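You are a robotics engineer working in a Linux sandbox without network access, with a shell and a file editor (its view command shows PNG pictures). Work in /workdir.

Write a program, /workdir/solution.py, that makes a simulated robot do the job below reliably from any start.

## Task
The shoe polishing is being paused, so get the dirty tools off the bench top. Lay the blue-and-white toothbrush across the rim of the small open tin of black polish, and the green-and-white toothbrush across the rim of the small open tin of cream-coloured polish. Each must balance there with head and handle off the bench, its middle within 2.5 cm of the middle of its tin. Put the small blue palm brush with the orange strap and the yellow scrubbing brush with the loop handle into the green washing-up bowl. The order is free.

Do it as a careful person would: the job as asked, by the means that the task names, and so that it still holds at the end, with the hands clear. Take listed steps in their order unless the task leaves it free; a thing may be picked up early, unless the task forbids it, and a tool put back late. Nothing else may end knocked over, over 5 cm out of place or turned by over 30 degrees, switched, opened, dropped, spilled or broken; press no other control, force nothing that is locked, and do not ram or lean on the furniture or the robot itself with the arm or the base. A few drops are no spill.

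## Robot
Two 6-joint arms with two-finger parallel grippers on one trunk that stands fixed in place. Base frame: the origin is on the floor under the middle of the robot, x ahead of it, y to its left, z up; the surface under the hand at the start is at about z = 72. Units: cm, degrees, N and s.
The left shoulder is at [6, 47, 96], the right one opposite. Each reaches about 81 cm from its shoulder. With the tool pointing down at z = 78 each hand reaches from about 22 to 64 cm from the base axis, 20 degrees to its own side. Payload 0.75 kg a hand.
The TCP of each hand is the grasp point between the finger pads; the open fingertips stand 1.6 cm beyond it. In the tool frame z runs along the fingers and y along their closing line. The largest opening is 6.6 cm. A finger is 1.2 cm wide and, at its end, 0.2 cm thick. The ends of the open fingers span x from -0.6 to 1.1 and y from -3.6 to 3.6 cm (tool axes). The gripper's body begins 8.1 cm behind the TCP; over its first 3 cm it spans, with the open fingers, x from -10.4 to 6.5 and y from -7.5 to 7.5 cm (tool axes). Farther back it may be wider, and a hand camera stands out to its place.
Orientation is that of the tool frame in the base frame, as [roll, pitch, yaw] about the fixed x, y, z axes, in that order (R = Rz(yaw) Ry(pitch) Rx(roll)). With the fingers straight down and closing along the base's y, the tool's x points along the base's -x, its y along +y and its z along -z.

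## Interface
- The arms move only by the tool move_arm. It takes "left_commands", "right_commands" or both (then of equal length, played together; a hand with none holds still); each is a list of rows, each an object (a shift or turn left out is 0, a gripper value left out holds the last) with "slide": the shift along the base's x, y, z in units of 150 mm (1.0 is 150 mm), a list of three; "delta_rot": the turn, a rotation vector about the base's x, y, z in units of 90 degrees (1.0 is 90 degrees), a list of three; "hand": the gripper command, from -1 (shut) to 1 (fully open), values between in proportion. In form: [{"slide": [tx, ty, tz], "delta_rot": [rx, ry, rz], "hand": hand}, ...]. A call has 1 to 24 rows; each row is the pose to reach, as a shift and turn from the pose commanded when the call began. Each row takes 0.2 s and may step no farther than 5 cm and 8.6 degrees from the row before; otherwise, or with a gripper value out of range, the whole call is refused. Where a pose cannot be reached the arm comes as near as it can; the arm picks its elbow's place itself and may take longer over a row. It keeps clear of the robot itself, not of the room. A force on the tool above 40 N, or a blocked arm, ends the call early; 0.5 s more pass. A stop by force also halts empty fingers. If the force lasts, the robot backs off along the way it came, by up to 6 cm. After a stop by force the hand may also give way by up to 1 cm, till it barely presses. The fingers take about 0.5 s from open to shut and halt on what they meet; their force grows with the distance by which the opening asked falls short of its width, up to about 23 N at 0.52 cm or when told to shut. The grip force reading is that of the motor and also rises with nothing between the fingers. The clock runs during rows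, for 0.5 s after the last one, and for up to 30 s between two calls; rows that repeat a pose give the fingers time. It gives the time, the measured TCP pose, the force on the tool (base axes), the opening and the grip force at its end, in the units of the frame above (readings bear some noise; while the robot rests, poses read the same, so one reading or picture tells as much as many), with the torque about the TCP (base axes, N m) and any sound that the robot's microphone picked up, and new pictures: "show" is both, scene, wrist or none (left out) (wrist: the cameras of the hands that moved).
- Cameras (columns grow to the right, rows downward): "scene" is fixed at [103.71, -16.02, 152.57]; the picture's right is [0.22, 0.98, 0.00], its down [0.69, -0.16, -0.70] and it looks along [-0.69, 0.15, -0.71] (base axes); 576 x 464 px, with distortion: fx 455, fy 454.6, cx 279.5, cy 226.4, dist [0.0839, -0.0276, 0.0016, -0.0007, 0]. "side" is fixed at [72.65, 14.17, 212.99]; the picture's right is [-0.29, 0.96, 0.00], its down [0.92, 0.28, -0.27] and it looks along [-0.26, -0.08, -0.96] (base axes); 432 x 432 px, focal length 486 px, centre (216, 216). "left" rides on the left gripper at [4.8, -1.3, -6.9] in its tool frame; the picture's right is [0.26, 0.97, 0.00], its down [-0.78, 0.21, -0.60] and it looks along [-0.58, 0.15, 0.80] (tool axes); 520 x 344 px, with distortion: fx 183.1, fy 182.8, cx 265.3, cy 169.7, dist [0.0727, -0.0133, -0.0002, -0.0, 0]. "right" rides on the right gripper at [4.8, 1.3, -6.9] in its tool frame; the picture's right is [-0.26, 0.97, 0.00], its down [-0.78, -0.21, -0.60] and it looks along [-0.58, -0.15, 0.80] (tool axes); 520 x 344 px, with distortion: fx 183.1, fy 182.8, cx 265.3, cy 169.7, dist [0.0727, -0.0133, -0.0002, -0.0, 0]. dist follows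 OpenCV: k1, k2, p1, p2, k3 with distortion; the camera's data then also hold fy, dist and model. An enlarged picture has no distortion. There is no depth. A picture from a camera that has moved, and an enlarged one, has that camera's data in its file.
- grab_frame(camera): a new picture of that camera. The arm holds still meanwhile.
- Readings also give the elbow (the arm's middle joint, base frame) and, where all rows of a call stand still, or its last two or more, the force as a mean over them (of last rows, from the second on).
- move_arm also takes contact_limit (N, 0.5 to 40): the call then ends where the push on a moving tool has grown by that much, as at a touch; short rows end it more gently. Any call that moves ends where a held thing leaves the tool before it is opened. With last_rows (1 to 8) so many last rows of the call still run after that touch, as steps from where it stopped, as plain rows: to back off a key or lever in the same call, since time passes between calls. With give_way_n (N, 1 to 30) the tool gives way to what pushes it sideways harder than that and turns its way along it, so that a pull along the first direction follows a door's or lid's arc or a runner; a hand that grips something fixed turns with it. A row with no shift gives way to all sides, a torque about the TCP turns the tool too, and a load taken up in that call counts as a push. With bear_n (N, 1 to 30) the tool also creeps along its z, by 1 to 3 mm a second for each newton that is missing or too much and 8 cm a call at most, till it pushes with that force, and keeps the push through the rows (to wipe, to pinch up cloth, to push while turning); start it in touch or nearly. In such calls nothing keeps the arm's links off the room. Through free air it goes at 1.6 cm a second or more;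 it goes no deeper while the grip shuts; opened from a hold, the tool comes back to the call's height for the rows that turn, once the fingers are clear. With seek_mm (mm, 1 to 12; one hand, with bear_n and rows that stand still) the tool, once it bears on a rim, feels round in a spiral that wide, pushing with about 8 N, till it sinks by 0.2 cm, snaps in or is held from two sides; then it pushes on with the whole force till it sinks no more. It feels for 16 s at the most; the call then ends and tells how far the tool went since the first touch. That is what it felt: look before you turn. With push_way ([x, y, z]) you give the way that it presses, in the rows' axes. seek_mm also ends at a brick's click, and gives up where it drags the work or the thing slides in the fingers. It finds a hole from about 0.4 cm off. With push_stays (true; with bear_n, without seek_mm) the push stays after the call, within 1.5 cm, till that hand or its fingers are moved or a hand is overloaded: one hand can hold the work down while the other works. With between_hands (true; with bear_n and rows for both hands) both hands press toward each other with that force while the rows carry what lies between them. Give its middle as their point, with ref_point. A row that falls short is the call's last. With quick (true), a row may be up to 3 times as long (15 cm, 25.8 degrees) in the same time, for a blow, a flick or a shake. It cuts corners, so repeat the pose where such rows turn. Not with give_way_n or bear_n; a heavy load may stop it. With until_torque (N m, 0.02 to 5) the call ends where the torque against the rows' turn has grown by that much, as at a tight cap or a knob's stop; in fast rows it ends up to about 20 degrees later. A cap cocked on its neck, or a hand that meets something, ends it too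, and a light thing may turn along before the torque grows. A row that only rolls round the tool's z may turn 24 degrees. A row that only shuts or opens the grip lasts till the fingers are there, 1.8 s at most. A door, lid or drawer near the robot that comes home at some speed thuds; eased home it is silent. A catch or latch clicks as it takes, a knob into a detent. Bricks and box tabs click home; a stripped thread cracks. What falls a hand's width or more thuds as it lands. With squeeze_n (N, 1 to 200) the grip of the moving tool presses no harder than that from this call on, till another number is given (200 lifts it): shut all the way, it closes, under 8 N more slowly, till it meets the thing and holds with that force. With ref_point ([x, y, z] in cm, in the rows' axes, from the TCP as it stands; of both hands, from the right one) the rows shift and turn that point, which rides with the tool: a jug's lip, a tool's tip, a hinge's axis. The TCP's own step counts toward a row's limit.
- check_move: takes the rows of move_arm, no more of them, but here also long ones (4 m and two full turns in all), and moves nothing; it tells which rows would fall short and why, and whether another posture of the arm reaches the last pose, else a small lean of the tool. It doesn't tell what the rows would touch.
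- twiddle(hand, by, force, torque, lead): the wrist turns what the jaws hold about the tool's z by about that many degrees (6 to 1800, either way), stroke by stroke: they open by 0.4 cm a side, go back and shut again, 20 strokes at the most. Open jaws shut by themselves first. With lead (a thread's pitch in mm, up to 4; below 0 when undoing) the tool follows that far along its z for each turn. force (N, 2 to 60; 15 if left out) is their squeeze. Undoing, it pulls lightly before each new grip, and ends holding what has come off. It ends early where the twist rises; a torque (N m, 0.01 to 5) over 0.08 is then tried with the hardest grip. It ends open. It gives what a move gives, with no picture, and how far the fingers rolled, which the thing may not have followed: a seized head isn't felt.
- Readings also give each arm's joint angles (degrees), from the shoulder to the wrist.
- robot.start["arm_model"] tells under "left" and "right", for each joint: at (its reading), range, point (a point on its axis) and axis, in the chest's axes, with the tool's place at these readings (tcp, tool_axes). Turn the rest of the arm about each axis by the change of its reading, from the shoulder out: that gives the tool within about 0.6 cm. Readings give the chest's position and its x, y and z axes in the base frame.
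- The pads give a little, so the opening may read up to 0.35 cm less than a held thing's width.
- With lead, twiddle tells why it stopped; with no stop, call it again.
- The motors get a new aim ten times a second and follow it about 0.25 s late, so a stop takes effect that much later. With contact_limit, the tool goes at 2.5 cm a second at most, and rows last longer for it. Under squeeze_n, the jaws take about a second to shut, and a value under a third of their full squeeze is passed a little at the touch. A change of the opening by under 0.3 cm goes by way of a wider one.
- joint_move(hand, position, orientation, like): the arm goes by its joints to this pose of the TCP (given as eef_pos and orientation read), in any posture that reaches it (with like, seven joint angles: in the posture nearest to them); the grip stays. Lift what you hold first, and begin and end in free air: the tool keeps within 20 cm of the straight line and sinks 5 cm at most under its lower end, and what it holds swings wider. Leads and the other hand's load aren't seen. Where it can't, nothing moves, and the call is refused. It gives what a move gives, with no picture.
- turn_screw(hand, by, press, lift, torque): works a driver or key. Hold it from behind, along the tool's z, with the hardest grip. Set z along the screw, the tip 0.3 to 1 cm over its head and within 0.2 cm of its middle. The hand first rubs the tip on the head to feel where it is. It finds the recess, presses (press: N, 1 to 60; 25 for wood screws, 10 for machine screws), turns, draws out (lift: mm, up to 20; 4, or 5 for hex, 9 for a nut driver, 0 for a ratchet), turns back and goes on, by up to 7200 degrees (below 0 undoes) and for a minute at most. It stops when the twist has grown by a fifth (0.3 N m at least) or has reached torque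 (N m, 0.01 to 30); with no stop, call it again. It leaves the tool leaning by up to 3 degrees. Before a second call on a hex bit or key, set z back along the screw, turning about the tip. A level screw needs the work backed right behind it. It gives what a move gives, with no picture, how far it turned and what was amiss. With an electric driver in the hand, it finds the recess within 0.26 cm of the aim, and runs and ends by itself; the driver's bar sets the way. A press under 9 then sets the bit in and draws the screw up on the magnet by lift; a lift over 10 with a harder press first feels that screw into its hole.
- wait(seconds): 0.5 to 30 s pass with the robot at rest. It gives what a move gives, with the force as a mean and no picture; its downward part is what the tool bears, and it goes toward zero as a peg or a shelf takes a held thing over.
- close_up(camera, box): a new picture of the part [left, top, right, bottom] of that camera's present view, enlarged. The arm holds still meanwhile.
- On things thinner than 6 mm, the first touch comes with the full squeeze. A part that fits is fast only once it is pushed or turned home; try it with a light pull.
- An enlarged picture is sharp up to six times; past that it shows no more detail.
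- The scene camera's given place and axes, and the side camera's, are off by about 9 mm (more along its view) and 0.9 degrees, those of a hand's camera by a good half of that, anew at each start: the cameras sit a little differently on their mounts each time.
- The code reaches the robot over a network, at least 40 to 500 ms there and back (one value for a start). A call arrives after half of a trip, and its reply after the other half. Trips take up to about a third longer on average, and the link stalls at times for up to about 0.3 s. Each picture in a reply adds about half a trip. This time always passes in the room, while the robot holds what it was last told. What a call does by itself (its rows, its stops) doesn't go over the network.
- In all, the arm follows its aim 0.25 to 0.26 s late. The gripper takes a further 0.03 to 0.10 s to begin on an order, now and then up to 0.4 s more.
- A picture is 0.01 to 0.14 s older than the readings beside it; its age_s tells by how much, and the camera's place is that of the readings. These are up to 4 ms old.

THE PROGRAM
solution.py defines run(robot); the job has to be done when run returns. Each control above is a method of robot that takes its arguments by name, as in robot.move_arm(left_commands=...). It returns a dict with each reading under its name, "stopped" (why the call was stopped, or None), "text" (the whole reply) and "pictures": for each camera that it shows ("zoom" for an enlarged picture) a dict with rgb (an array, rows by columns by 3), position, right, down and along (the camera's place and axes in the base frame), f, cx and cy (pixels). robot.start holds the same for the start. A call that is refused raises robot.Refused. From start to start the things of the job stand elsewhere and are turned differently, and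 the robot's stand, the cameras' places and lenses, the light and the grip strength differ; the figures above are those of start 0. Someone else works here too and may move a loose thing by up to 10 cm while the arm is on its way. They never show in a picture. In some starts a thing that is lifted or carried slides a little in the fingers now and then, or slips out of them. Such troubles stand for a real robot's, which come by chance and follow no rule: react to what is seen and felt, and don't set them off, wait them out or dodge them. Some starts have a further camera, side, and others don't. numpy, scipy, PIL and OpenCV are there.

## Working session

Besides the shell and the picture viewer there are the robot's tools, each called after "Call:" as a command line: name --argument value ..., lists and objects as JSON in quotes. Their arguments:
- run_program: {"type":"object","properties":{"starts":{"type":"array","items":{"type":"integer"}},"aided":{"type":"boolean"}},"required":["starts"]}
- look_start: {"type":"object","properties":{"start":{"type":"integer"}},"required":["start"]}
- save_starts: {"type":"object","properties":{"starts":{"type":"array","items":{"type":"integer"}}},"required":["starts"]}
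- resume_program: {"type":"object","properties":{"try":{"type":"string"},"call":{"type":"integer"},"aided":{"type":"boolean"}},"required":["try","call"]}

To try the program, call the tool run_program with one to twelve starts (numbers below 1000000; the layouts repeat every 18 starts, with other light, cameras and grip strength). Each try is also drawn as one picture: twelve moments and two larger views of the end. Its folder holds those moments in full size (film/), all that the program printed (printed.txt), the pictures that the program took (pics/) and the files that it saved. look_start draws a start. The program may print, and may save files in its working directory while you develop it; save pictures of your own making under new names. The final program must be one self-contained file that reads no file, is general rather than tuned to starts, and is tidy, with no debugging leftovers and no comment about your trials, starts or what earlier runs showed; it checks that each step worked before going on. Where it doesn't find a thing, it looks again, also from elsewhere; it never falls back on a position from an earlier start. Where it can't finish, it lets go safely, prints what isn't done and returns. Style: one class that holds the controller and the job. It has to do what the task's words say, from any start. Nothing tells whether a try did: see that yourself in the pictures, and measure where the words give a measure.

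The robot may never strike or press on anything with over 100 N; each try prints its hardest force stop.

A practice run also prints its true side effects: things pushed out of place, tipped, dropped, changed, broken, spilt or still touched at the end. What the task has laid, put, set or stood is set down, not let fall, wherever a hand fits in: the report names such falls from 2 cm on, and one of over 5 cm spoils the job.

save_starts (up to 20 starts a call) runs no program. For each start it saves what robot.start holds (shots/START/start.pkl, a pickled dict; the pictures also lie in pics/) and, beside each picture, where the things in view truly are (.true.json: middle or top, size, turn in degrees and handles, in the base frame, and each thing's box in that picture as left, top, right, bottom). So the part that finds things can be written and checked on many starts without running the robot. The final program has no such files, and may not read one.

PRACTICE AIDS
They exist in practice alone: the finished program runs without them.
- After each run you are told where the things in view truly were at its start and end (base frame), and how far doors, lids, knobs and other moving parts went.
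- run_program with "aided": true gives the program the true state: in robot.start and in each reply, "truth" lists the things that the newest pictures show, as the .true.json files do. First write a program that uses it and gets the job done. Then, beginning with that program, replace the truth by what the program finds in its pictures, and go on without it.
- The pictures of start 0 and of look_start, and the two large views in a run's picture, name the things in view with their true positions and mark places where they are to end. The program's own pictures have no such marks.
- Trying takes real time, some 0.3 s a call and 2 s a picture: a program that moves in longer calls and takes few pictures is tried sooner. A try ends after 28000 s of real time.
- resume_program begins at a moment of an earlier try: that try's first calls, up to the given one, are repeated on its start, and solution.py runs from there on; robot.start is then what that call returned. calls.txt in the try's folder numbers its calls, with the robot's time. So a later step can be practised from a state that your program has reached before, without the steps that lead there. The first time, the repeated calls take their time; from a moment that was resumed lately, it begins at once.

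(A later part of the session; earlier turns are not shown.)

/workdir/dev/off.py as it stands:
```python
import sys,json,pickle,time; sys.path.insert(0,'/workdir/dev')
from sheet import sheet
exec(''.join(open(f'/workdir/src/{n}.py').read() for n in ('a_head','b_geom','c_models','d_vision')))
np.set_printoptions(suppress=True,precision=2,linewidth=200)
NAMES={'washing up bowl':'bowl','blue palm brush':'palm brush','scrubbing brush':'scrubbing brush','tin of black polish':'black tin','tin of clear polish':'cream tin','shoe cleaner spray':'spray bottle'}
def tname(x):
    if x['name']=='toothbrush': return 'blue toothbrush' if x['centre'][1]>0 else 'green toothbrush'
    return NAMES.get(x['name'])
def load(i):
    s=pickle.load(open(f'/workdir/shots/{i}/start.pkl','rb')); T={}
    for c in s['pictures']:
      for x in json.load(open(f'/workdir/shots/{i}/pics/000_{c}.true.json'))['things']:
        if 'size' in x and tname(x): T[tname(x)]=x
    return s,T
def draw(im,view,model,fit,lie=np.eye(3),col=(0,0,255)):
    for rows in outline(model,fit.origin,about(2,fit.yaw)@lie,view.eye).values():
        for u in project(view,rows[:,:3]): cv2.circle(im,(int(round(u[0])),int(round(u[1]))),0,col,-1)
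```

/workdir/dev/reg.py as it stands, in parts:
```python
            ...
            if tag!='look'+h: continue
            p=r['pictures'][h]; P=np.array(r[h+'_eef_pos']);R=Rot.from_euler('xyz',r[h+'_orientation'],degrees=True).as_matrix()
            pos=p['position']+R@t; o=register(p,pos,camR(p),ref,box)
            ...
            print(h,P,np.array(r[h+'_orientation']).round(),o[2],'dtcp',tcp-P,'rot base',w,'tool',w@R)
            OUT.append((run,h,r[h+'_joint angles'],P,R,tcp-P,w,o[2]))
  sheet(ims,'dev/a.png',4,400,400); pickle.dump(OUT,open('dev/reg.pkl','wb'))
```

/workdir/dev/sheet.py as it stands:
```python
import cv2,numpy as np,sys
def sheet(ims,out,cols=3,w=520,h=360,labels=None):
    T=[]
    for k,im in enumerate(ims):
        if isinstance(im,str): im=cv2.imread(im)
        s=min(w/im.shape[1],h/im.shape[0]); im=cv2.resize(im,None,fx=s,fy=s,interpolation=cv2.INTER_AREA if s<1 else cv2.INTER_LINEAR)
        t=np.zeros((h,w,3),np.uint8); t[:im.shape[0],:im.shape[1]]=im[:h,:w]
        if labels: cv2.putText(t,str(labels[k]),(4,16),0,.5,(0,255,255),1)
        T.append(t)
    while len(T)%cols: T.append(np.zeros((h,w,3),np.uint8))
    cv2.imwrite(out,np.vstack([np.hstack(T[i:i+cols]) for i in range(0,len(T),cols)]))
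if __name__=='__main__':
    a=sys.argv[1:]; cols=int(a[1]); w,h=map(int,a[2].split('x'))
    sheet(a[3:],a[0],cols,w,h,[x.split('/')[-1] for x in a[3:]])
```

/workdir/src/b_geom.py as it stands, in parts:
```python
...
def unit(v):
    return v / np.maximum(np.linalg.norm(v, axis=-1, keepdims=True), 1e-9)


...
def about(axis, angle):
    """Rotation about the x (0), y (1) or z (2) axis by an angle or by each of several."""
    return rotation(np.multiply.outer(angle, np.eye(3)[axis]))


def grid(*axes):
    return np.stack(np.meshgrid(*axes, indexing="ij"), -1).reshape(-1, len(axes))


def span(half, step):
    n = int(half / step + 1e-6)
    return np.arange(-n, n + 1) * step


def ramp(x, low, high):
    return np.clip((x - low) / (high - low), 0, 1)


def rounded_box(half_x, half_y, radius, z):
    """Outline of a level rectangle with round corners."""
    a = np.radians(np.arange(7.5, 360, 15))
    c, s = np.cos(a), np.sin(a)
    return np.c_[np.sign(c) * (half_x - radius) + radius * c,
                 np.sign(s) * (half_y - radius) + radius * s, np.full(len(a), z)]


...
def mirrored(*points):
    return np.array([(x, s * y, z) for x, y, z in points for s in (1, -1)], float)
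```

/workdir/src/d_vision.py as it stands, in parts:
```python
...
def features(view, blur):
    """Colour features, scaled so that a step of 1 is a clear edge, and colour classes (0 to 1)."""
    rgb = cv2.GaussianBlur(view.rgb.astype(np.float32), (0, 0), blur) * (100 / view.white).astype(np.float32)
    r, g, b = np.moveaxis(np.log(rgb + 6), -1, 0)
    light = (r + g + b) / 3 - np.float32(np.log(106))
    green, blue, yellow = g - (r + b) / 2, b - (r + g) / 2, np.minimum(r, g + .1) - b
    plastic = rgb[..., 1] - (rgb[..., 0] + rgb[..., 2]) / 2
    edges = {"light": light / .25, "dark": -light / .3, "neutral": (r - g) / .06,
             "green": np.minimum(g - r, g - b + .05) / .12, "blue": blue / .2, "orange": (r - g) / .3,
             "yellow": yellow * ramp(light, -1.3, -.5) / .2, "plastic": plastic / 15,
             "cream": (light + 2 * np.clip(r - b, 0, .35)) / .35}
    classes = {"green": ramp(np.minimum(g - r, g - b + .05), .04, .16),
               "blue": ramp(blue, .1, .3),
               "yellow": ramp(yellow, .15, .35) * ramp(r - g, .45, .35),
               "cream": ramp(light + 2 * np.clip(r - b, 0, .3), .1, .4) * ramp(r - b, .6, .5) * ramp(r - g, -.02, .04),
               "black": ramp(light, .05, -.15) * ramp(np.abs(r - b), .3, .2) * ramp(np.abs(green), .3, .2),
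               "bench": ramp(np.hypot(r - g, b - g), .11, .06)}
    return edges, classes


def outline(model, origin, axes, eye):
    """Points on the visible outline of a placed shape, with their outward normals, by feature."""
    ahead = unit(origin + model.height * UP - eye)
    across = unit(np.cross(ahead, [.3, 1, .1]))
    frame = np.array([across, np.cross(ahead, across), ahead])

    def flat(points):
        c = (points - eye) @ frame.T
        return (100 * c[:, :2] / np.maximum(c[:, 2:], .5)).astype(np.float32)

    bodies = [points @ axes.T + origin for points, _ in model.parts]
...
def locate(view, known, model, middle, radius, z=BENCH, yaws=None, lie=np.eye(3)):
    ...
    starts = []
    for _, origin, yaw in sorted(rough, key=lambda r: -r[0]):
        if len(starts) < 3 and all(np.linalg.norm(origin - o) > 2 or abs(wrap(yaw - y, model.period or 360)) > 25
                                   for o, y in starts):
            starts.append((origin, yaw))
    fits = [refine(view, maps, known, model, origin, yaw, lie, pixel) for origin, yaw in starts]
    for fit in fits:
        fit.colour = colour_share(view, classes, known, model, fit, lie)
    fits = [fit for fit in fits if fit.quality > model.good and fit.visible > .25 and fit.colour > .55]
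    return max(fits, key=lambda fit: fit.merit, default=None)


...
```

View /workdir/dev/a.png

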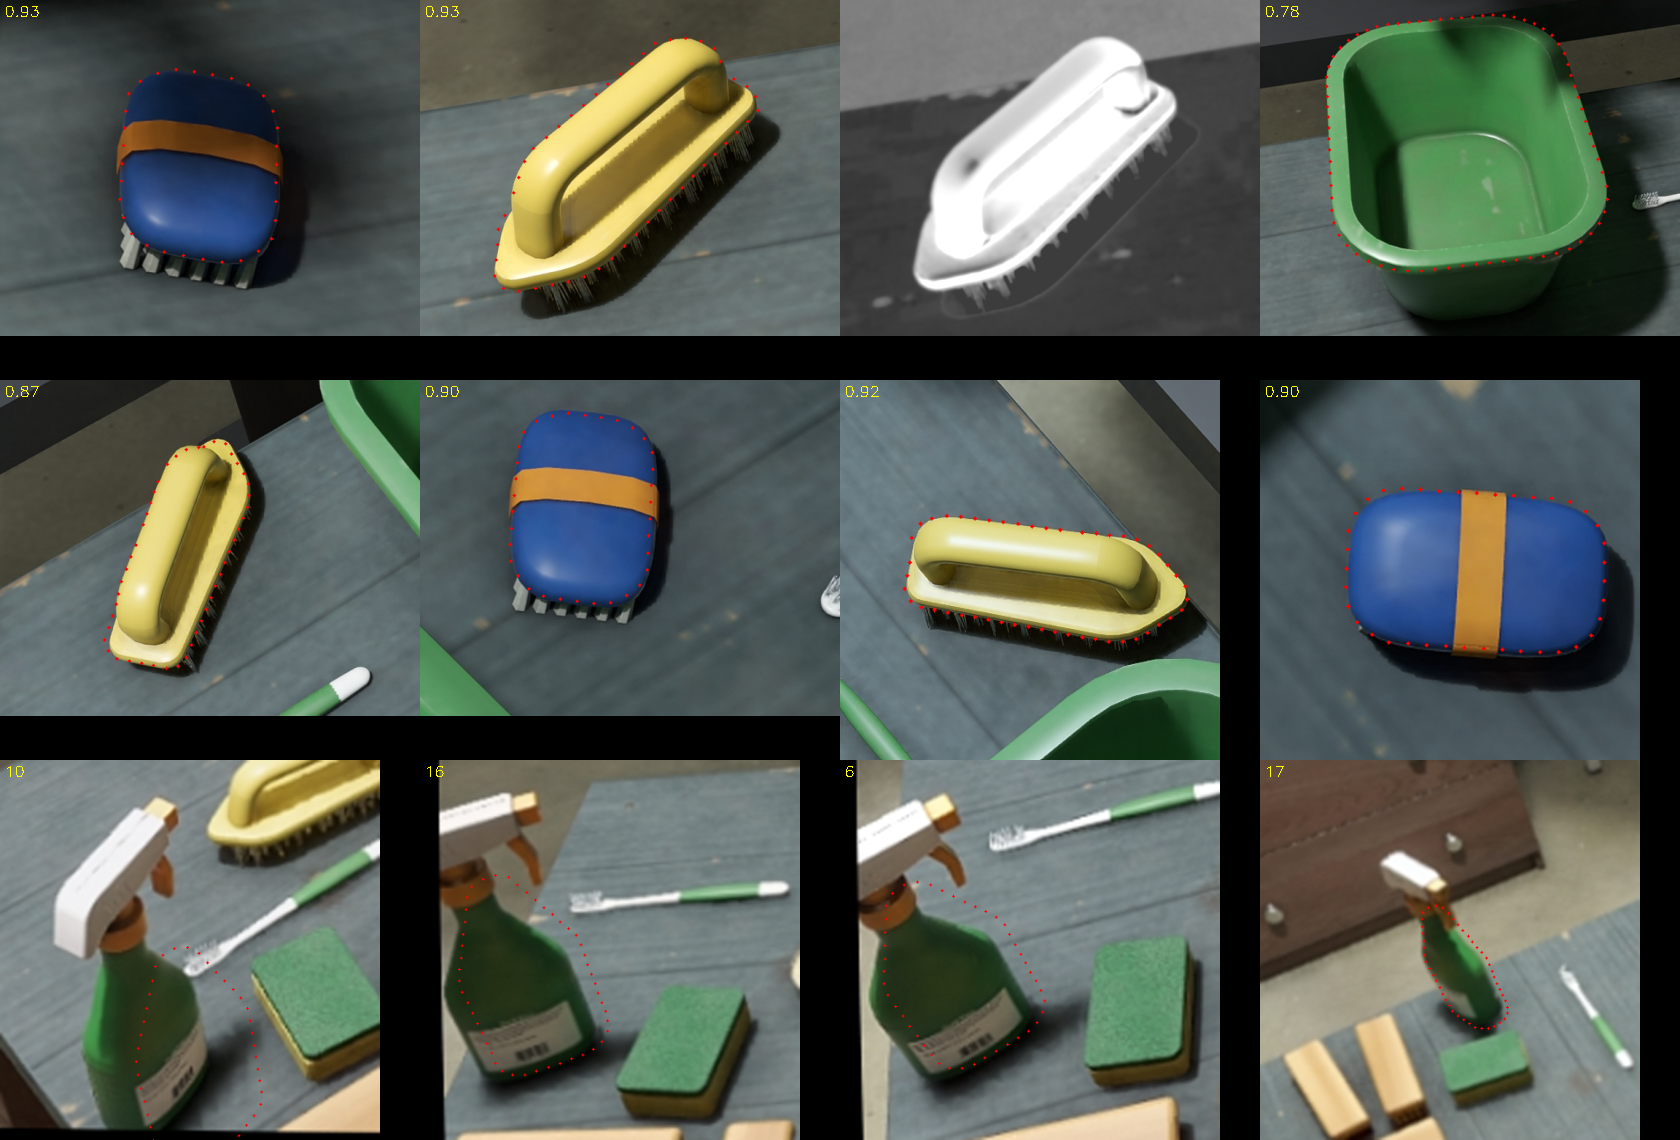

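```bash
cd /workdir; cat > src/c_models.py <<'E'

# ------------------------------------------------------------------ the things
# A shape's origin is the middle of its foot, x is along it.
#   parts   convex bodies, each with the colour features in which it stands out
#   spot    a point sure to have the shape's main colour
#   level   the height at which its outline mostly runs
#   period  the turn after which it looks the same (0: round)
#   step    the search step; depth: how far from the outline colours are compared
#   slabs   its bulk, as upright prisms (half length, half width, corner radius, height)
#   grip    where the pads meet it, how far the fingertips go past that, the opening, its width

def shape(parts, spot, colour, level, period, step, depth, slabs, grip=None, mark=None):
    return SimpleNamespace(parts=parts, spot=np.array(spot, float), colour=colour, level=level, period=period,
                           step=step, depth=depth, slabs=slabs, grip=grip, mark=mark,
                           top=max(slab[3] for slab in slabs))


def grip(point, past, opening, width):
    return SimpleNamespace(point=np.array(point, float), past=past, opening=opening, width=width)


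def toothbrush(colour):
    handle = rod((-6.9, .66, .45, .45), (-4.5, .73, .45, .45), (-2, .65, .45, .42), (0, .5, .42, .35))
    butt = rod((-9.5, .2, .45, .15), (-9, .58, .45, .4), (-6.9, .66, .45, .45))
    neck = rod((0, .5, .42, .35), (5.8, .35, .35, .25))
    head = rod((5.4, .35, .35, .25), (6.3, .62, .6, .55), (9.4, .55, .6, .55))
    parts = [(handle, (colour,))] + [(part, ("light",)) for part in (butt, neck, head)]
    return shape(parts, (-3.5, 0, .5), colour, .5, 360, .4, .55, [(9.5, .7, .6, 1.3)],
                 grip((-1.6, 0, .45), .45, 3.8, 1.25))


def tin(colour, kinds):
    return shape([(rounded_box(3.6, 3.6, 3.6, 1.95), kinds)], (0, 0, 1.9), colour, 1.95, 0, .5, .9,
                 [(3.7, 3.7, 3.7, 2)])


PALM_BACK = np.vstack([rounded_box(3.8, 2.2, 1.5, 1.15), rounded_box(4.1, 2.45, 1.7, 1.8),
                       rounded_box(3.7, 2.1, 1.5, 2.45), rounded_box(2.6, 1.3, 1.2, 2.8)])
PALM_STRAP = np.array([(0, y, 2.85 - .12 * y * y) for y in np.linspace(-1.6, 1.6, 7)])
SCRUB_PLATE = mirrored(*[(x, y, z) for z in (2.6, 3.5) for x, y in
                         ((-8.1, 1.9), (-7.5, 2.5), (4.3, 3.15), (5.7, 2.7), (8.1, .4))])
SCRUB_LOOP = np.vstack([rod((-7.6, .6, 5, 1.5), (-6.8, 1.3, 5.5, 2), (5.2, 1.3, 5.4, 2), (6.4, .6, 4.6, 1.1)),
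                        rod((-5.4, 1.35, 7.5, .9), (3.6, 1.35, 7.5, .9))])
BOWL_RIM = np.vstack([rounded_box(16.9, 12.9, 8, 14), rounded_box(16.5, 12.5, 7.6, 14.7)])
BOWL_FOOT = rounded_box(13, 9, 6, 0)
BOWL_FLOOR = .4
BOTTLE = np.vstack([rounded_box(4.2, 2.5, 2.3, .5), rounded_box(4.5, 2.6, 2.4, 8.5), rounded_box(1.4, 1.4, 1.4, 14.5)])
BOTTLE_CAP = np.vstack([rounded_box(1.6, 1.6, 1.6, 15), rounded_box(1.6, 1.6, 1.6, 16.6)])

SHAPES = {
    "bowl": shape([(BOWL_RIM, ("plastic",))], (0, 0, 14.5), None, 14.5, 180, 1.2, 1.5, [(17, 13, 8, 15)]),
    "spray bottle": shape([(BOTTLE, ("green",)), (BOTTLE_CAP, ("orange",))], (0, 0, 11), "bottle", 8, 180, .8, 1.0,
                          [(6.5, 6.5, 6.5, 22.5)]),
    "scrubbing brush": shape([(SCRUB_PLATE, ("yellow",)), (SCRUB_LOOP, ("yellow",))], (-1, 0, 7.5), "yellow", 5,
                             360, .8, .9, [(8.15, 3.15, 2.2, 3.6), (7.2, 1.35, 1.2, 8.4)],
                             grip((-.5, 0, 7.5), 2.0, 6.6, 2.6)),
    "palm brush": shape([(PALM_BACK, ("blue", "orange"))], (2, 0, 2), "blue", 2, 180, .6, .9, [(4.1, 2.5, 1.5, 2.9)],
                        grip((0, 0, 1.8), 1.35, 6.6, 4.85), (PALM_STRAP, "orange")),
    "blue toothbrush": toothbrush("blue"),
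    "green toothbrush": toothbrush("green"),
    "black tin": tin("black", ("neutral", "dark")),
    "cream tin": tin("cream", ("cream",)),
}
GOALS = {"palm brush": "bowl", "scrubbing brush": "bowl",
         "blue toothbrush": "black tin", "green toothbrush": "cream tin"}

E
python3 - <<'E'
import re
s=open('/workdir/src/d_vision.py').read()
s=s.replace('model.height','model.level')
s=s.replace('''"yellow": yellow * ramp(light, -1.3, -.5) / .2, "plastic"''','''"yellow": np.sqrt(rgb[..., :2].min(-1)) - np.sqrt(rgb[..., 2]), "plastic"''')
s=s.replace('''               "blue": ramp(blue, .1, .3),
''','''               "bottle": ramp(g - b, .2, .45) * ramp(g - r, .05, .25),
               "blue": ramp(blue, .1, .3),
               "orange": ramp(r - g, .15, .35),
''')
s=s.replace('fit.quality > model.good','fit.quality > .55')
open('/workdir/src/d_vision.py','w').write(s)
E
cat > src/e_plan.py <<'E'

# ------------------------------------------------------------------ reach and clearance

DOWN = np.diag([-1.0, 1.0, -1.0])
TIP = np.array([.3, 0, 1.6])
BLOCKED = 100.0


def hand_capsules(hand, width):
    """The hand's bulk in the tool frame: (end, end, radius). The fingers come first."""
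    y, s = width / 2, -SIDE[hand]
    fingers = [((xa, k * (y + ya), za), (xb, k * (y + yb), zb), r) for k in (1, -1) for xa, ya, za, xb, yb, zb, r in
               ((.3, 0, 1.1, .3, .2, 0, .5), (.2, .4, -1.3, .2, .7, -3, 1.1), (.5, 1.1, -5, .5, 1.1, -7, 2))]
    return fingers + [((1.7, -6.2, -9.7), (1.7, 6.2, -9.7), 1.6), ((-1.7, -6.2, -9.7), (-1.7, 6.2, -9.7), 1.6),
                      ((-8.9, -.6, -11.5), (-8.9, .6, -11.5), 2.6), ((-3.5, 0, -12), (-6.5, 0, -12), 1.7),
                      ((5.3, 1.4 * s, -7.6), (3.5, 1.4 * s, -8.6), 1.4), ((0, 0, -13), (0, 0, -20), 3.2)]


def beads(capsules):
    """Rows (x, y, z, radius) of spheres that fill capsules."""
    return np.array([(*point, r) for a, b, r in capsules for point in
                     np.linspace(a, b, 2 + int(np.linalg.norm(np.subtract(a, b)) / 2.6))])


def hull_points(model):
    """Points on the edges of a shape's bulk, in its own frame."""
    points = []
    for half_x, half_y, radius, height in model.slabs:
        ring = rounded_box(half_x, half_y, radius, 0)[1::3]
        sides = grid(span(half_x - radius, 2.5), [-half_y, half_y], [0])
        points += [np.vstack([ring, sides]) + z * UP for z in ([height] if points else [0, height])]
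    return np.vstack(points)


def box_distance(points, half_x, half_y, radius):
    """Signed level distance from a rectangle with round corners."""
    qx, qy = np.abs(points[..., 0]) - (half_x - radius), np.abs(points[..., 1]) - (half_y - radius)
    return np.hypot(np.maximum(qx, 0), np.maximum(qy, 0)) + np.minimum(np.maximum(qx, qy), 0) - radius


def prism_distance(aside, above):
    return np.hypot(np.maximum(aside, 0), np.maximum(above, 0)) + np.minimum(np.maximum(aside, above), 0)


def distance_to(thing, points):
    """Distance of points from a thing; the bowl is hollow."""
    local = (points - thing.origin.astype(np.float32)) @ about(2, thing.yaw).astype(np.float32)
    z = local[..., 2]
    if thing.name == "bowl":
        out = box_distance(local, 15.2, 11.15, 6.2)
        wall = prism_distance(np.abs(out + 2.2 - .155 * np.minimum(z, 15)) - .25, z - 15)
        lip = prism_distance(np.abs(out - .9) - .95, np.abs(z - 14.4) - .6)
        return np.minimum(wall, lip)
    return np.min([prism_distance(box_distance(local, *slab[:3]), z - slab[3]) for slab in thing.shape.slabs], axis=0)


def posture(arm, tcp, axes):
    """For tool poses: the wrist, the elbow, the last joint's angle and the margin to the arm's limits."""
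    tool = axes[..., 2]
    wrist = tcp - arm.tool * tool
    span_ = wrist - arm.shoulder
    out = unit(span_ * [1, 1, 0])
    radius, length = np.hypot(span_[..., 0], span_[..., 1]), np.linalg.norm(span_, axis=-1)
    opening = np.arccos(np.clip((arm.upper ** 2 + length ** 2 - arm.fore ** 2) / (2 * arm.upper * length), -1, 1))
    rise = np.arctan2(span_[..., 2], radius) + opening
    elbow = arm.shoulder + arm.upper * (np.cos(rise)[..., None] * out + np.sin(rise)[..., None] * UP)
    fore = unit(wrist - elbow)
    hinge = unit(np.cross(fore, tool))
    bend = np.degrees(np.arccos(np.clip((fore * tool).sum(-1), -1, 1)))
    twist = np.degrees(np.arccos(np.clip((hinge * np.cross(UP, out)).sum(-1), -1, 1)))
    roll = np.degrees(np.arctan2(-(np.cross(hinge, axes[..., 1]) * tool).sum(-1), (hinge * axes[..., 1]).sum(-1)))
    margin = np.min([arm.upper + arm.fore - .7 - length, (np.degrees(rise) - 10) / 3, radius - 14, (bend - 10) / 3,
                     (120 - bend) / 3, (100 - twist) / 6, (168 - np.abs(roll)) / 5], axis=0)
    return SimpleNamespace(wrist=wrist, elbow=elbow, roll=roll, margin=margin)


def crowding(gap, wanted):
    """Cost of a gap that is smaller than wanted."""
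    return np.maximum(wanted - gap, 0) ** 2 + BLOCKED * (gap < .1)


def apply(axes, points):
    """Each of several rotations applied to one point or to each of several."""
    return axes @ points if points.ndim == 1 else points @ np.swapaxes(axes, -1, -2)


def grasps(model):
    """Ways to hold a shape: tool place and axes in its frame, with a cost for leaning."""
    flip, lean, roll = grid([0, 180], span(48, 8), [0, -10, 10]).T
    axes = about(2, flip) @ about(0, roll) @ about(1, lean) @ DOWN
    tcp = model.grip.point + apply(axes, np.array([0, 0, model.grip.past]) - TIP)
    corners = TIP + grid([-.55, .55], [-model.grip.opening / 2, model.grip.opening / 2], [0])
    lowest = (tcp[:, None] + apply(axes, corners))[..., 2].min(1)
    tcp[:, 2] += np.maximum(min(model.grip.point[2] - model.grip.past, .2) - lowest, 0)
    return [SimpleNamespace(tcp=p, axes=r, cost=c) for p, r, c in zip(tcp, axes, (lean / 24) ** 2 + (roll / 8) ** 2)]

E
cat > dev/t10.py <<'E'
from off import *
exec(open('/workdir/src/e_plan.py').read())
s,T=load(0)
def arm(s,h):
    m=s['arm_model'][h]; p=np.array(m['point']); n=np.linalg.norm
    return SimpleNamespace(shoulder=p[1]+s['chest position'],upper=n(p[3]-p[1]),fore=n(p[5]-p[3]),tool=n(m['tcp']-p[5]))
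L=pickle.load(open('../runs/004_start2/log.pkl','rb'))
for t,r in L[5::4]:
    h=t[4:]; a=arm(s,h); R=Rotation.from_euler('xyz',r[h+'_orientation'],degrees=True).as_matrix()
    q=posture(a,np.array(r[h+'_eef_pos']),R); print(h,r[h+'_joint angles'],r[h+'_elbow'],q.elbow,q.roll,q.margin)
# best in-bowl hand poses for the palm brush, any grasp
m=SHAPES['palm brush']; H=hull_points(m); B=beads(hand_capsules('left',6.6)); print(len(H),len(B))
for i in (3,11,2,0):
    s,T=load(i); a=arm(s,'left'); bowl=SimpleNamespace(name='bowl',origin=np.r_[T['bowl']['centre'][:2],72],yaw=T['bowl']['yaw'])
    G=grid(span(9,1),span(6,.75),np.arange(0,360,15)); O=np.c_[G[:,:2],np.full(len(G),.4)]@about(2,bowl.yaw).T+bowl.origin; A=about(2,G[:,2]+bowl.yaw)
    k=distance_to(bowl,O[:,None]+apply(A,H)).min(1)>.8; O,A,G=O[k],A[k],G[k]; best=[]
    for g in grasps(m)[:39]:
        P=O+apply(A,g.tcp); R=A@g.axes
        mg=np.min([posture(a,P+dz*UP,R).margin for dz in(0,8,16)],0); k=mg>1
        if not k.any(): continue
        X=P[k,None]+apply(R[k],B[:,:3]); c=np.min([(distance_to(bowl,X+dz*UP)-B[:,3]).min(1) for dz in(0,3,6,9)],0)
        j=c.argmax(); best.append((round(float(c[j]),1),round(float(g.cost),1),G[k][j],mg[k][j].round(1),g.axes[:,2]))
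    print(i,len(O)); [print('  ',b) for b in sorted(best,key=lambda b:-b[0])[:4]]
E
cd dev; time python3 t10.py
```

```text
left [35.3, -11.6, 0.0, 104.0, 0.3, 88.2, 35.4] [5.83, 47.2, 126.66] [  5.86  47.09 126.54] 35.43891178390531 10.550380128772588
left [24.0, 4.8, 0.0, 104.4, 0.1, 69.4, 24.2] [13.73, 43.49, 125.45] [ 13.7   43.56 125.36] 24.224631948488597 16.657015482554247
left [3.4, 0.5, 0.0, 107.9, 0.5, 74.4, 3.2] [12.23, 46.34, 126.12] [ 12.22  46.62 125.9 ] 3.3410412206801556 15.167156594643146
left [54.1, -26.0, 0.0, 128.8, -17.3, 66.8, 60.0] [1.45, 53.28, 125.65] [  1.41  53.34 125.52] 60.0315347121931 7.434172280363285
right [35.4, -11.5, 0.0, 104.8, 0.1, 87.5, 35.4] [5.84, -47.08, 126.74] [  5.9  -47.09 126.55] -35.3942047540141 10.833239439660076
right [24.3, 4.7, 0.0, 104.3, 0.2, 69.6, 24.1] [13.58, -43.34, 125.54] [ 13.65 -43.57 125.38] -24.18118463100651 16.63193277309095
right [3.7, 0.6, 0.0, 108.1, 0.4, 73.9, 3.6] [12.15, -47.0, 126.04] [ 12.24 -46.61 125.9 ] -3.6768476311984903 15.362514225228248
right [53.6, -25.7, 0.0, 129.0, -16.8, 66.5, 59.5] [1.41, -52.99, 125.69] [  1.49 -53.15 125.58] -59.603903034238805 7.570012382453516
28 35
3 4316
   (-0.8, 3.3, array([ -3. ,   1.5, 285. ]), np.float64(1.1), array([ 0.53,  0.15, -0.84]))
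   (-1.0, 1.8, array([ -6.  ,   0.75, 285.  ]), np.float64(1.1), array([ 0.53,  0.  , -0.85]))
   (-1.3, 4.3, array([ -6. ,  -1.5, 300. ]), np.float64(1.1), array([ 0.64, -0.13, -0.75]))
   (-1.3, 4.3, array([ -3.  ,   0.75, 300.  ]), np.float64(1.4), array([ 0.64,  0.13, -0.75]))
11 4316
   (3.2, 3.3, array([ -3.  ,  -2.25, 225.  ]), np.float64(1.1), array([ 0.53, -0.15, -0.84]))
   (2.9, 1.8, array([  0.,  -3., 240.]), np.float64(1.5), array([ 0.53,  0.  , -0.85]))
   (2.9, 1.0, array([  1.  ,  -2.25, 225.  ]), np.float64(1.2), array([ 0.41,  0.  , -0.91]))
   (2.8, 4.3, array([ -2.,  -3., 225.]), np.float64(2.6), array([ 0.64, -0.13, -0.75]))
2 4316
   (3.4, 2.6, array([ -2.  ,   2.25, 105.  ]), np.float64(2.5), array([ 0.41, -0.16, -0.9 ]))
   (3.2, 3.3, array([ 1.  ,  2.25, 45.  ]), np.float64(4.4), array([ 0.53, -0.15, -0.84]))
   (3.2, 3.3, array([  2.  ,  -2.25, 315.  ]), np.float64(1.2), array([ 0.53,  0.15, -0.84]))
   (3.2, 2.6, array([-3.,  3., 60.]), np.float64(3.1), array([ 0.41,  0.16, -0.9 ]))
0 4316
   (3.4, 2.6, array([ -2.  ,   2.25, 105.  ]), np.float64(1.3), array([ 0.41, -0.16, -0.9 ]))
   (3.2, 3.3, array([ -1.  ,  -2.25, 225.  ]), np.float64(1.1), array([ 0.53, -0.15, -0.84]))
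   (3.2, 3.3, array([ -6.,   3., 105.]), np.float64(3.1), array([ 0.53,  0.15, -0.84]))
   (3.2, 2.6, array([-1.,  3., 60.]), np.float64(1.4), array([ 0.41,  0.16, -0.9 ]))
real	0m3.177s
user	0m2.841s
sys	0m0.369s
```

```bash
cd /workdir; ls -la . src dev runs; wc -l src/*.py; cat src/a_head.py src/b_geom.py src/c_models.py
```

```text
.:
total 36
drwxr-xr-x  8 agent agent 4096 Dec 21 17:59 .
drwxr-xr-x 22 root  root  4096 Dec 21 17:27 ..
drwxr-xr-x  2 agent agent 4096 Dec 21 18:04 dev
drwxr-xr-x  2 agent agent 4096 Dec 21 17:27 pics
drwxr-xr-x  6 agent agent 4096 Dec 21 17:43 runs
drwxr-xr-x 20 agent agent 4096 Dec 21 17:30 shots
-rw-r--r--  1 agent agent 2739 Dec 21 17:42 solution.py
drwxr-xr-x  2 agent agent 4096 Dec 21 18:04 src
drwxr-xr-x  3 agent agent 4096 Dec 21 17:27 start0

dev:
total 11340
drwxr-xr-x 2 agent agent    4096 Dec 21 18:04 .
drwxr-xr-x 8 agent agent    4096 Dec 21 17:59 ..
-rw-r--r-- 1 agent agent 1843100 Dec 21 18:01 a.png
-rw-r--r-- 1 agent agent 2668749 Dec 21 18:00 b.png
-rw-r--r-- 1 agent agent    1654 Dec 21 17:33 base.py
-rw-r--r-- 1 agent agent    1123 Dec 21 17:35 cam.py
-rw-r--r-- 1 agent agent     977 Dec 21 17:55 col.py
-rw-r--r-- 1 agent agent    4297 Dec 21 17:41 fing.py
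-rw-r--r-- 1 agent agent 2254999 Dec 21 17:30 m_scene0.png
-rw-r--r-- 1 agent agent 2396894 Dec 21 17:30 m_scene1.png
-rw-r--r-- 1 agent agent 2327915 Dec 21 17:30 m_scene2.png
-rw-r--r-- 1 agent agent     397 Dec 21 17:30 mont.py
-rw-r--r-- 1 agent agent    1017 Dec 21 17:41 mount.pkl
-rw-r--r-- 1 agent agent    1106 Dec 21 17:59 off.py
-rw-r--r-- 1 agent agent   18435 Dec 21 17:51 reg.pkl
-rw-r--r-- 1 agent agent    2787 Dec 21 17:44 reg.py
-rw-r--r-- 1 agent agent     777 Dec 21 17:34 sheet.py
-rw-r--r-- 1 agent agent     941 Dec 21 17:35 t1.py
-rw-r--r-- 1 agent agent    1601 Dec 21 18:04 t10.py
-rw-r--r-- 1 agent agent    1219 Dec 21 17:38 t2.py
-rw-r--r-- 1 agent agent    1084 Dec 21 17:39 t3.py
-rw-r--r-- 1 agent agent     825 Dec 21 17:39 t4.py
-rw-r--r-- 1 agent agent     594 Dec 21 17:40 t5.py
-rw-r--r-- 1 agent agent    1118 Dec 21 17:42 t6.py
-rw-r--r-- 1 agent agent     893 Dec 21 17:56 t7.py
-rw-r--r-- 1 agent agent     880 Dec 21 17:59 t8.py
-rw-r--r-- 1 agent agent    1874 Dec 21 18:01 t9.py

runs:
total 24
drwxr-xr-x 6 agent agent 4096 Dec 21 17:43 .
drwxr-xr-x 8 agent agent 4096 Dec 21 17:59 ..
drwxr-xr-x 4 agent agent 4096 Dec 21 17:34 002_start0
drwxr-xr-x 4 agent agent 4096 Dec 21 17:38 003_start4
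drwxr-xr-x 4 agent agent 4096 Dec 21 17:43 004_start15
drwxr-xr-x 4 agent agent 4096 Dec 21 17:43 004_start2

src:
total 40
drwxr-xr-x 2 agent agent  4096 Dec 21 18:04 .
drwxr-xr-x 8 agent agent  4096 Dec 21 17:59 ..
-rw-r--r-- 1 agent agent   584 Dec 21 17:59 a_head.py
-rw-r--r-- 1 agent agent  1669 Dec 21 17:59 b_geom.py
-rw-r--r-- 1 agent agent  3939 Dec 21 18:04 c_models.py
-rw-r--r-- 1 agent agent 12157 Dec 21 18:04 d_vision.py
-rw-r--r-- 1 agent agent  4933 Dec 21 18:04 e_plan.py
   17 src/a_head.py
   56 src/b_geom.py
   66 src/c_models.py
  229 src/d_vision.py
   96 src/e_plan.py
  464 total
"""Clears a shoe-polishing bench: two brushes into the bowl, two toothbrushes onto their tins.

Things are found by matching the outlines of simple 3D shapes to colour contrast. A Kalman
filter keeps their places together with the errors of the cameras and of the arms' readings.
Grasp and set-down poses are chosen together, for reach and for clearance. Units: cm, degrees.
"""
import itertools
from types import SimpleNamespace

import cv2
import numpy as np
from scipy.spatial.transform import Rotation

BENCH = 72.0
UP = np.array([0.0, 0.0, 1.0])
SIDE = {"left": 1, "right": -1}


# ------------------------------------------------------------------ geometry

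def unit(v):
    return v / np.maximum(np.linalg.norm(v, axis=-1, keepdims=True), 1e-9)


def wrap(angle, period=360.0):
    return (angle + period / 2) % period - period / 2


def rotation(vector):
    """Matrix (or matrices) of a rotation vector in degrees."""
    return Rotation.from_rotvec(vector, degrees=True).as_matrix()


def rotvec(matrix):
    return Rotation.from_matrix(matrix).as_rotvec(degrees=True)


def about(axis, angle):
    """Rotation about the x (0), y (1) or z (2) axis by an angle or by each of several."""
    return rotation(np.multiply.outer(angle, np.eye(3)[axis]))


def grid(*axes):
    return np.stack(np.meshgrid(*axes, indexing="ij"), -1).reshape(-1, len(axes))


def span(half, step):
    n = int(half / step + 1e-6)
    return np.arange(-n, n + 1) * step


def ramp(x, low, high):
    return np.clip((x - low) / (high - low), 0, 1)


def rounded_box(half_x, half_y, radius, z):
    """Outline of a level rectangle with round corners."""
    a = np.radians(np.arange(7.5, 360, 15))
    c, s = np.cos(a), np.sin(a)
    return np.c_[np.sign(c) * (half_x - radius) + radius * c,
                 np.sign(s) * (half_y - radius) + radius * s, np.full(len(a), z)]


def rod(*sections):
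    """Convex body along x from its elliptic sections (x, half width, z, half height)."""
    a = np.radians(np.arange(0, 360, 30))
    return np.vstack([np.c_[np.full(len(a), x), w * np.cos(a), z + h * np.sin(a)]
                      for x, w, z, h in sections])


def mirrored(*points):
    return np.array([(x, s * y, z) for x, y, z in points for s in (1, -1)], float)


# ------------------------------------------------------------------ the things
# A shape's origin is the middle of its foot, x is along it.
#   parts   convex bodies, each with the colour features in which it stands out
#   spot    a point sure to have the shape's main colour
#   level   the height at which its outline mostly runs
#   period  the turn after which it looks the same (0: round)
#   step    the search step; depth: how far from the outline colours are compared
#   slabs   its bulk, as upright prisms (half length, half width, corner radius, height)
#   grip    where the pads meet it, how far the fingertips go past that, the opening, its width

def shape(parts, spot, colour, level, period, step, depth, slabs, grip=None, mark=None):
    return SimpleNamespace(parts=parts, spot=np.array(spot, float), colour=colour, level=level, period=period,
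                           step=step, depth=depth, slabs=slabs, grip=grip, mark=mark,
                           top=max(slab[3] for slab in slabs))


def grip(point, past, opening, width):
    return SimpleNamespace(point=np.array(point, float), past=past, opening=opening, width=width)


def toothbrush(colour):
    handle = rod((-6.9, .66, .45, .45), (-4.5, .73, .45, .45), (-2, .65, .45, .42), (0, .5, .42, .35))
    butt = rod((-9.5, .2, .45, .15), (-9, .58, .45, .4), (-6.9, .66, .45, .45))
    neck = rod((0, .5, .42, .35), (5.8, .35, .35, .25))
    head = rod((5.4, .35, .35, .25), (6.3, .62, .6, .55), (9.4, .55, .6, .55))
    parts = [(handle, (colour,))] + [(part, ("light",)) for part in (butt, neck, head)]
    return shape(parts, (-3.5, 0, .5), colour, .5, 360, .4, .55, [(9.5, .7, .6, 1.3)],
                 grip((-1.6, 0, .45), .45, 3.8, 1.25))


def tin(colour, kinds):
    return shape([(rounded_box(3.6, 3.6, 3.6, 1.95), kinds)], (0, 0, 1.9), colour, 1.95, 0, .5, .9,
                 [(3.7, 3.7, 3.7, 2)])


PALM_BACK = np.vstack([rounded_box(3.8, 2.2, 1.5, 1.15), rounded_box(4.1, 2.45, 1.7, 1.8),
                       rounded_box(3.7, 2.1, 1.5, 2.45), rounded_box(2.6, 1.3, 1.2, 2.8)])
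PALM_STRAP = np.array([(0, y, 2.85 - .12 * y * y) for y in np.linspace(-1.6, 1.6, 7)])
SCRUB_PLATE = mirrored(*[(x, y, z) for z in (2.6, 3.5) for x, y in
                         ((-8.1, 1.9), (-7.5, 2.5), (4.3, 3.15), (5.7, 2.7), (8.1, .4))])
SCRUB_LOOP = np.vstack([rod((-7.6, .6, 5, 1.5), (-6.8, 1.3, 5.5, 2), (5.2, 1.3, 5.4, 2), (6.4, .6, 4.6, 1.1)),
                        rod((-5.4, 1.35, 7.5, .9), (3.6, 1.35, 7.5, .9))])
BOWL_RIM = np.vstack([rounded_box(16.9, 12.9, 8, 14), rounded_box(16.5, 12.5, 7.6, 14.7)])
BOWL_FOOT = rounded_box(13, 9, 6, 0)
BOWL_FLOOR = .4
BOTTLE = np.vstack([rounded_box(4.2, 2.5, 2.3, .5), rounded_box(4.5, 2.6, 2.4, 8.5), rounded_box(1.4, 1.4, 1.4, 14.5)])
BOTTLE_CAP = np.vstack([rounded_box(1.6, 1.6, 1.6, 15), rounded_box(1.6, 1.6, 1.6, 16.6)])

SHAPES = {
    "bowl": shape([(BOWL_RIM, ("plastic",))], (0, 0, 14.5), None, 14.5, 180, 1.2, 1.5, [(17, 13, 8, 15)]),
    "spray bottle": shape([(BOTTLE, ("green",)), (BOTTLE_CAP, ("orange",))], (0, 0, 11), "bottle", 8, 180, .8, 1.0,
                          [(6.5, 6.5, 6.5, 22.5)]),
    "scrubbing brush": shape([(SCRUB_PLATE, ("yellow",)), (SCRUB_LOOP, ("yellow",))], (-1, 0, 7.5), "yellow", 5,
                             360, .8, .9, [(8.15, 3.15, 2.2, 3.6), (7.2, 1.35, 1.2, 8.4)],
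                             grip((-.5, 0, 7.5), 2.0, 6.6, 2.6)),
    "palm brush": shape([(PALM_BACK, ("blue", "orange"))], (2, 0, 2), "blue", 2, 180, .6, .9, [(4.1, 2.5, 1.5, 2.9)],
                        grip((0, 0, 1.8), 1.35, 6.6, 4.85), (PALM_STRAP, "orange")),
    "blue toothbrush": toothbrush("blue"),
    "green toothbrush": toothbrush("green"),
    "black tin": tin("black", ("neutral", "dark")),
    "cream tin": tin("cream", ("cream",)),
}
GOALS = {"palm brush": "bowl", "scrubbing brush": "bowl",
         "blue toothbrush": "black tin", "green toothbrush": "cream tin"}
```

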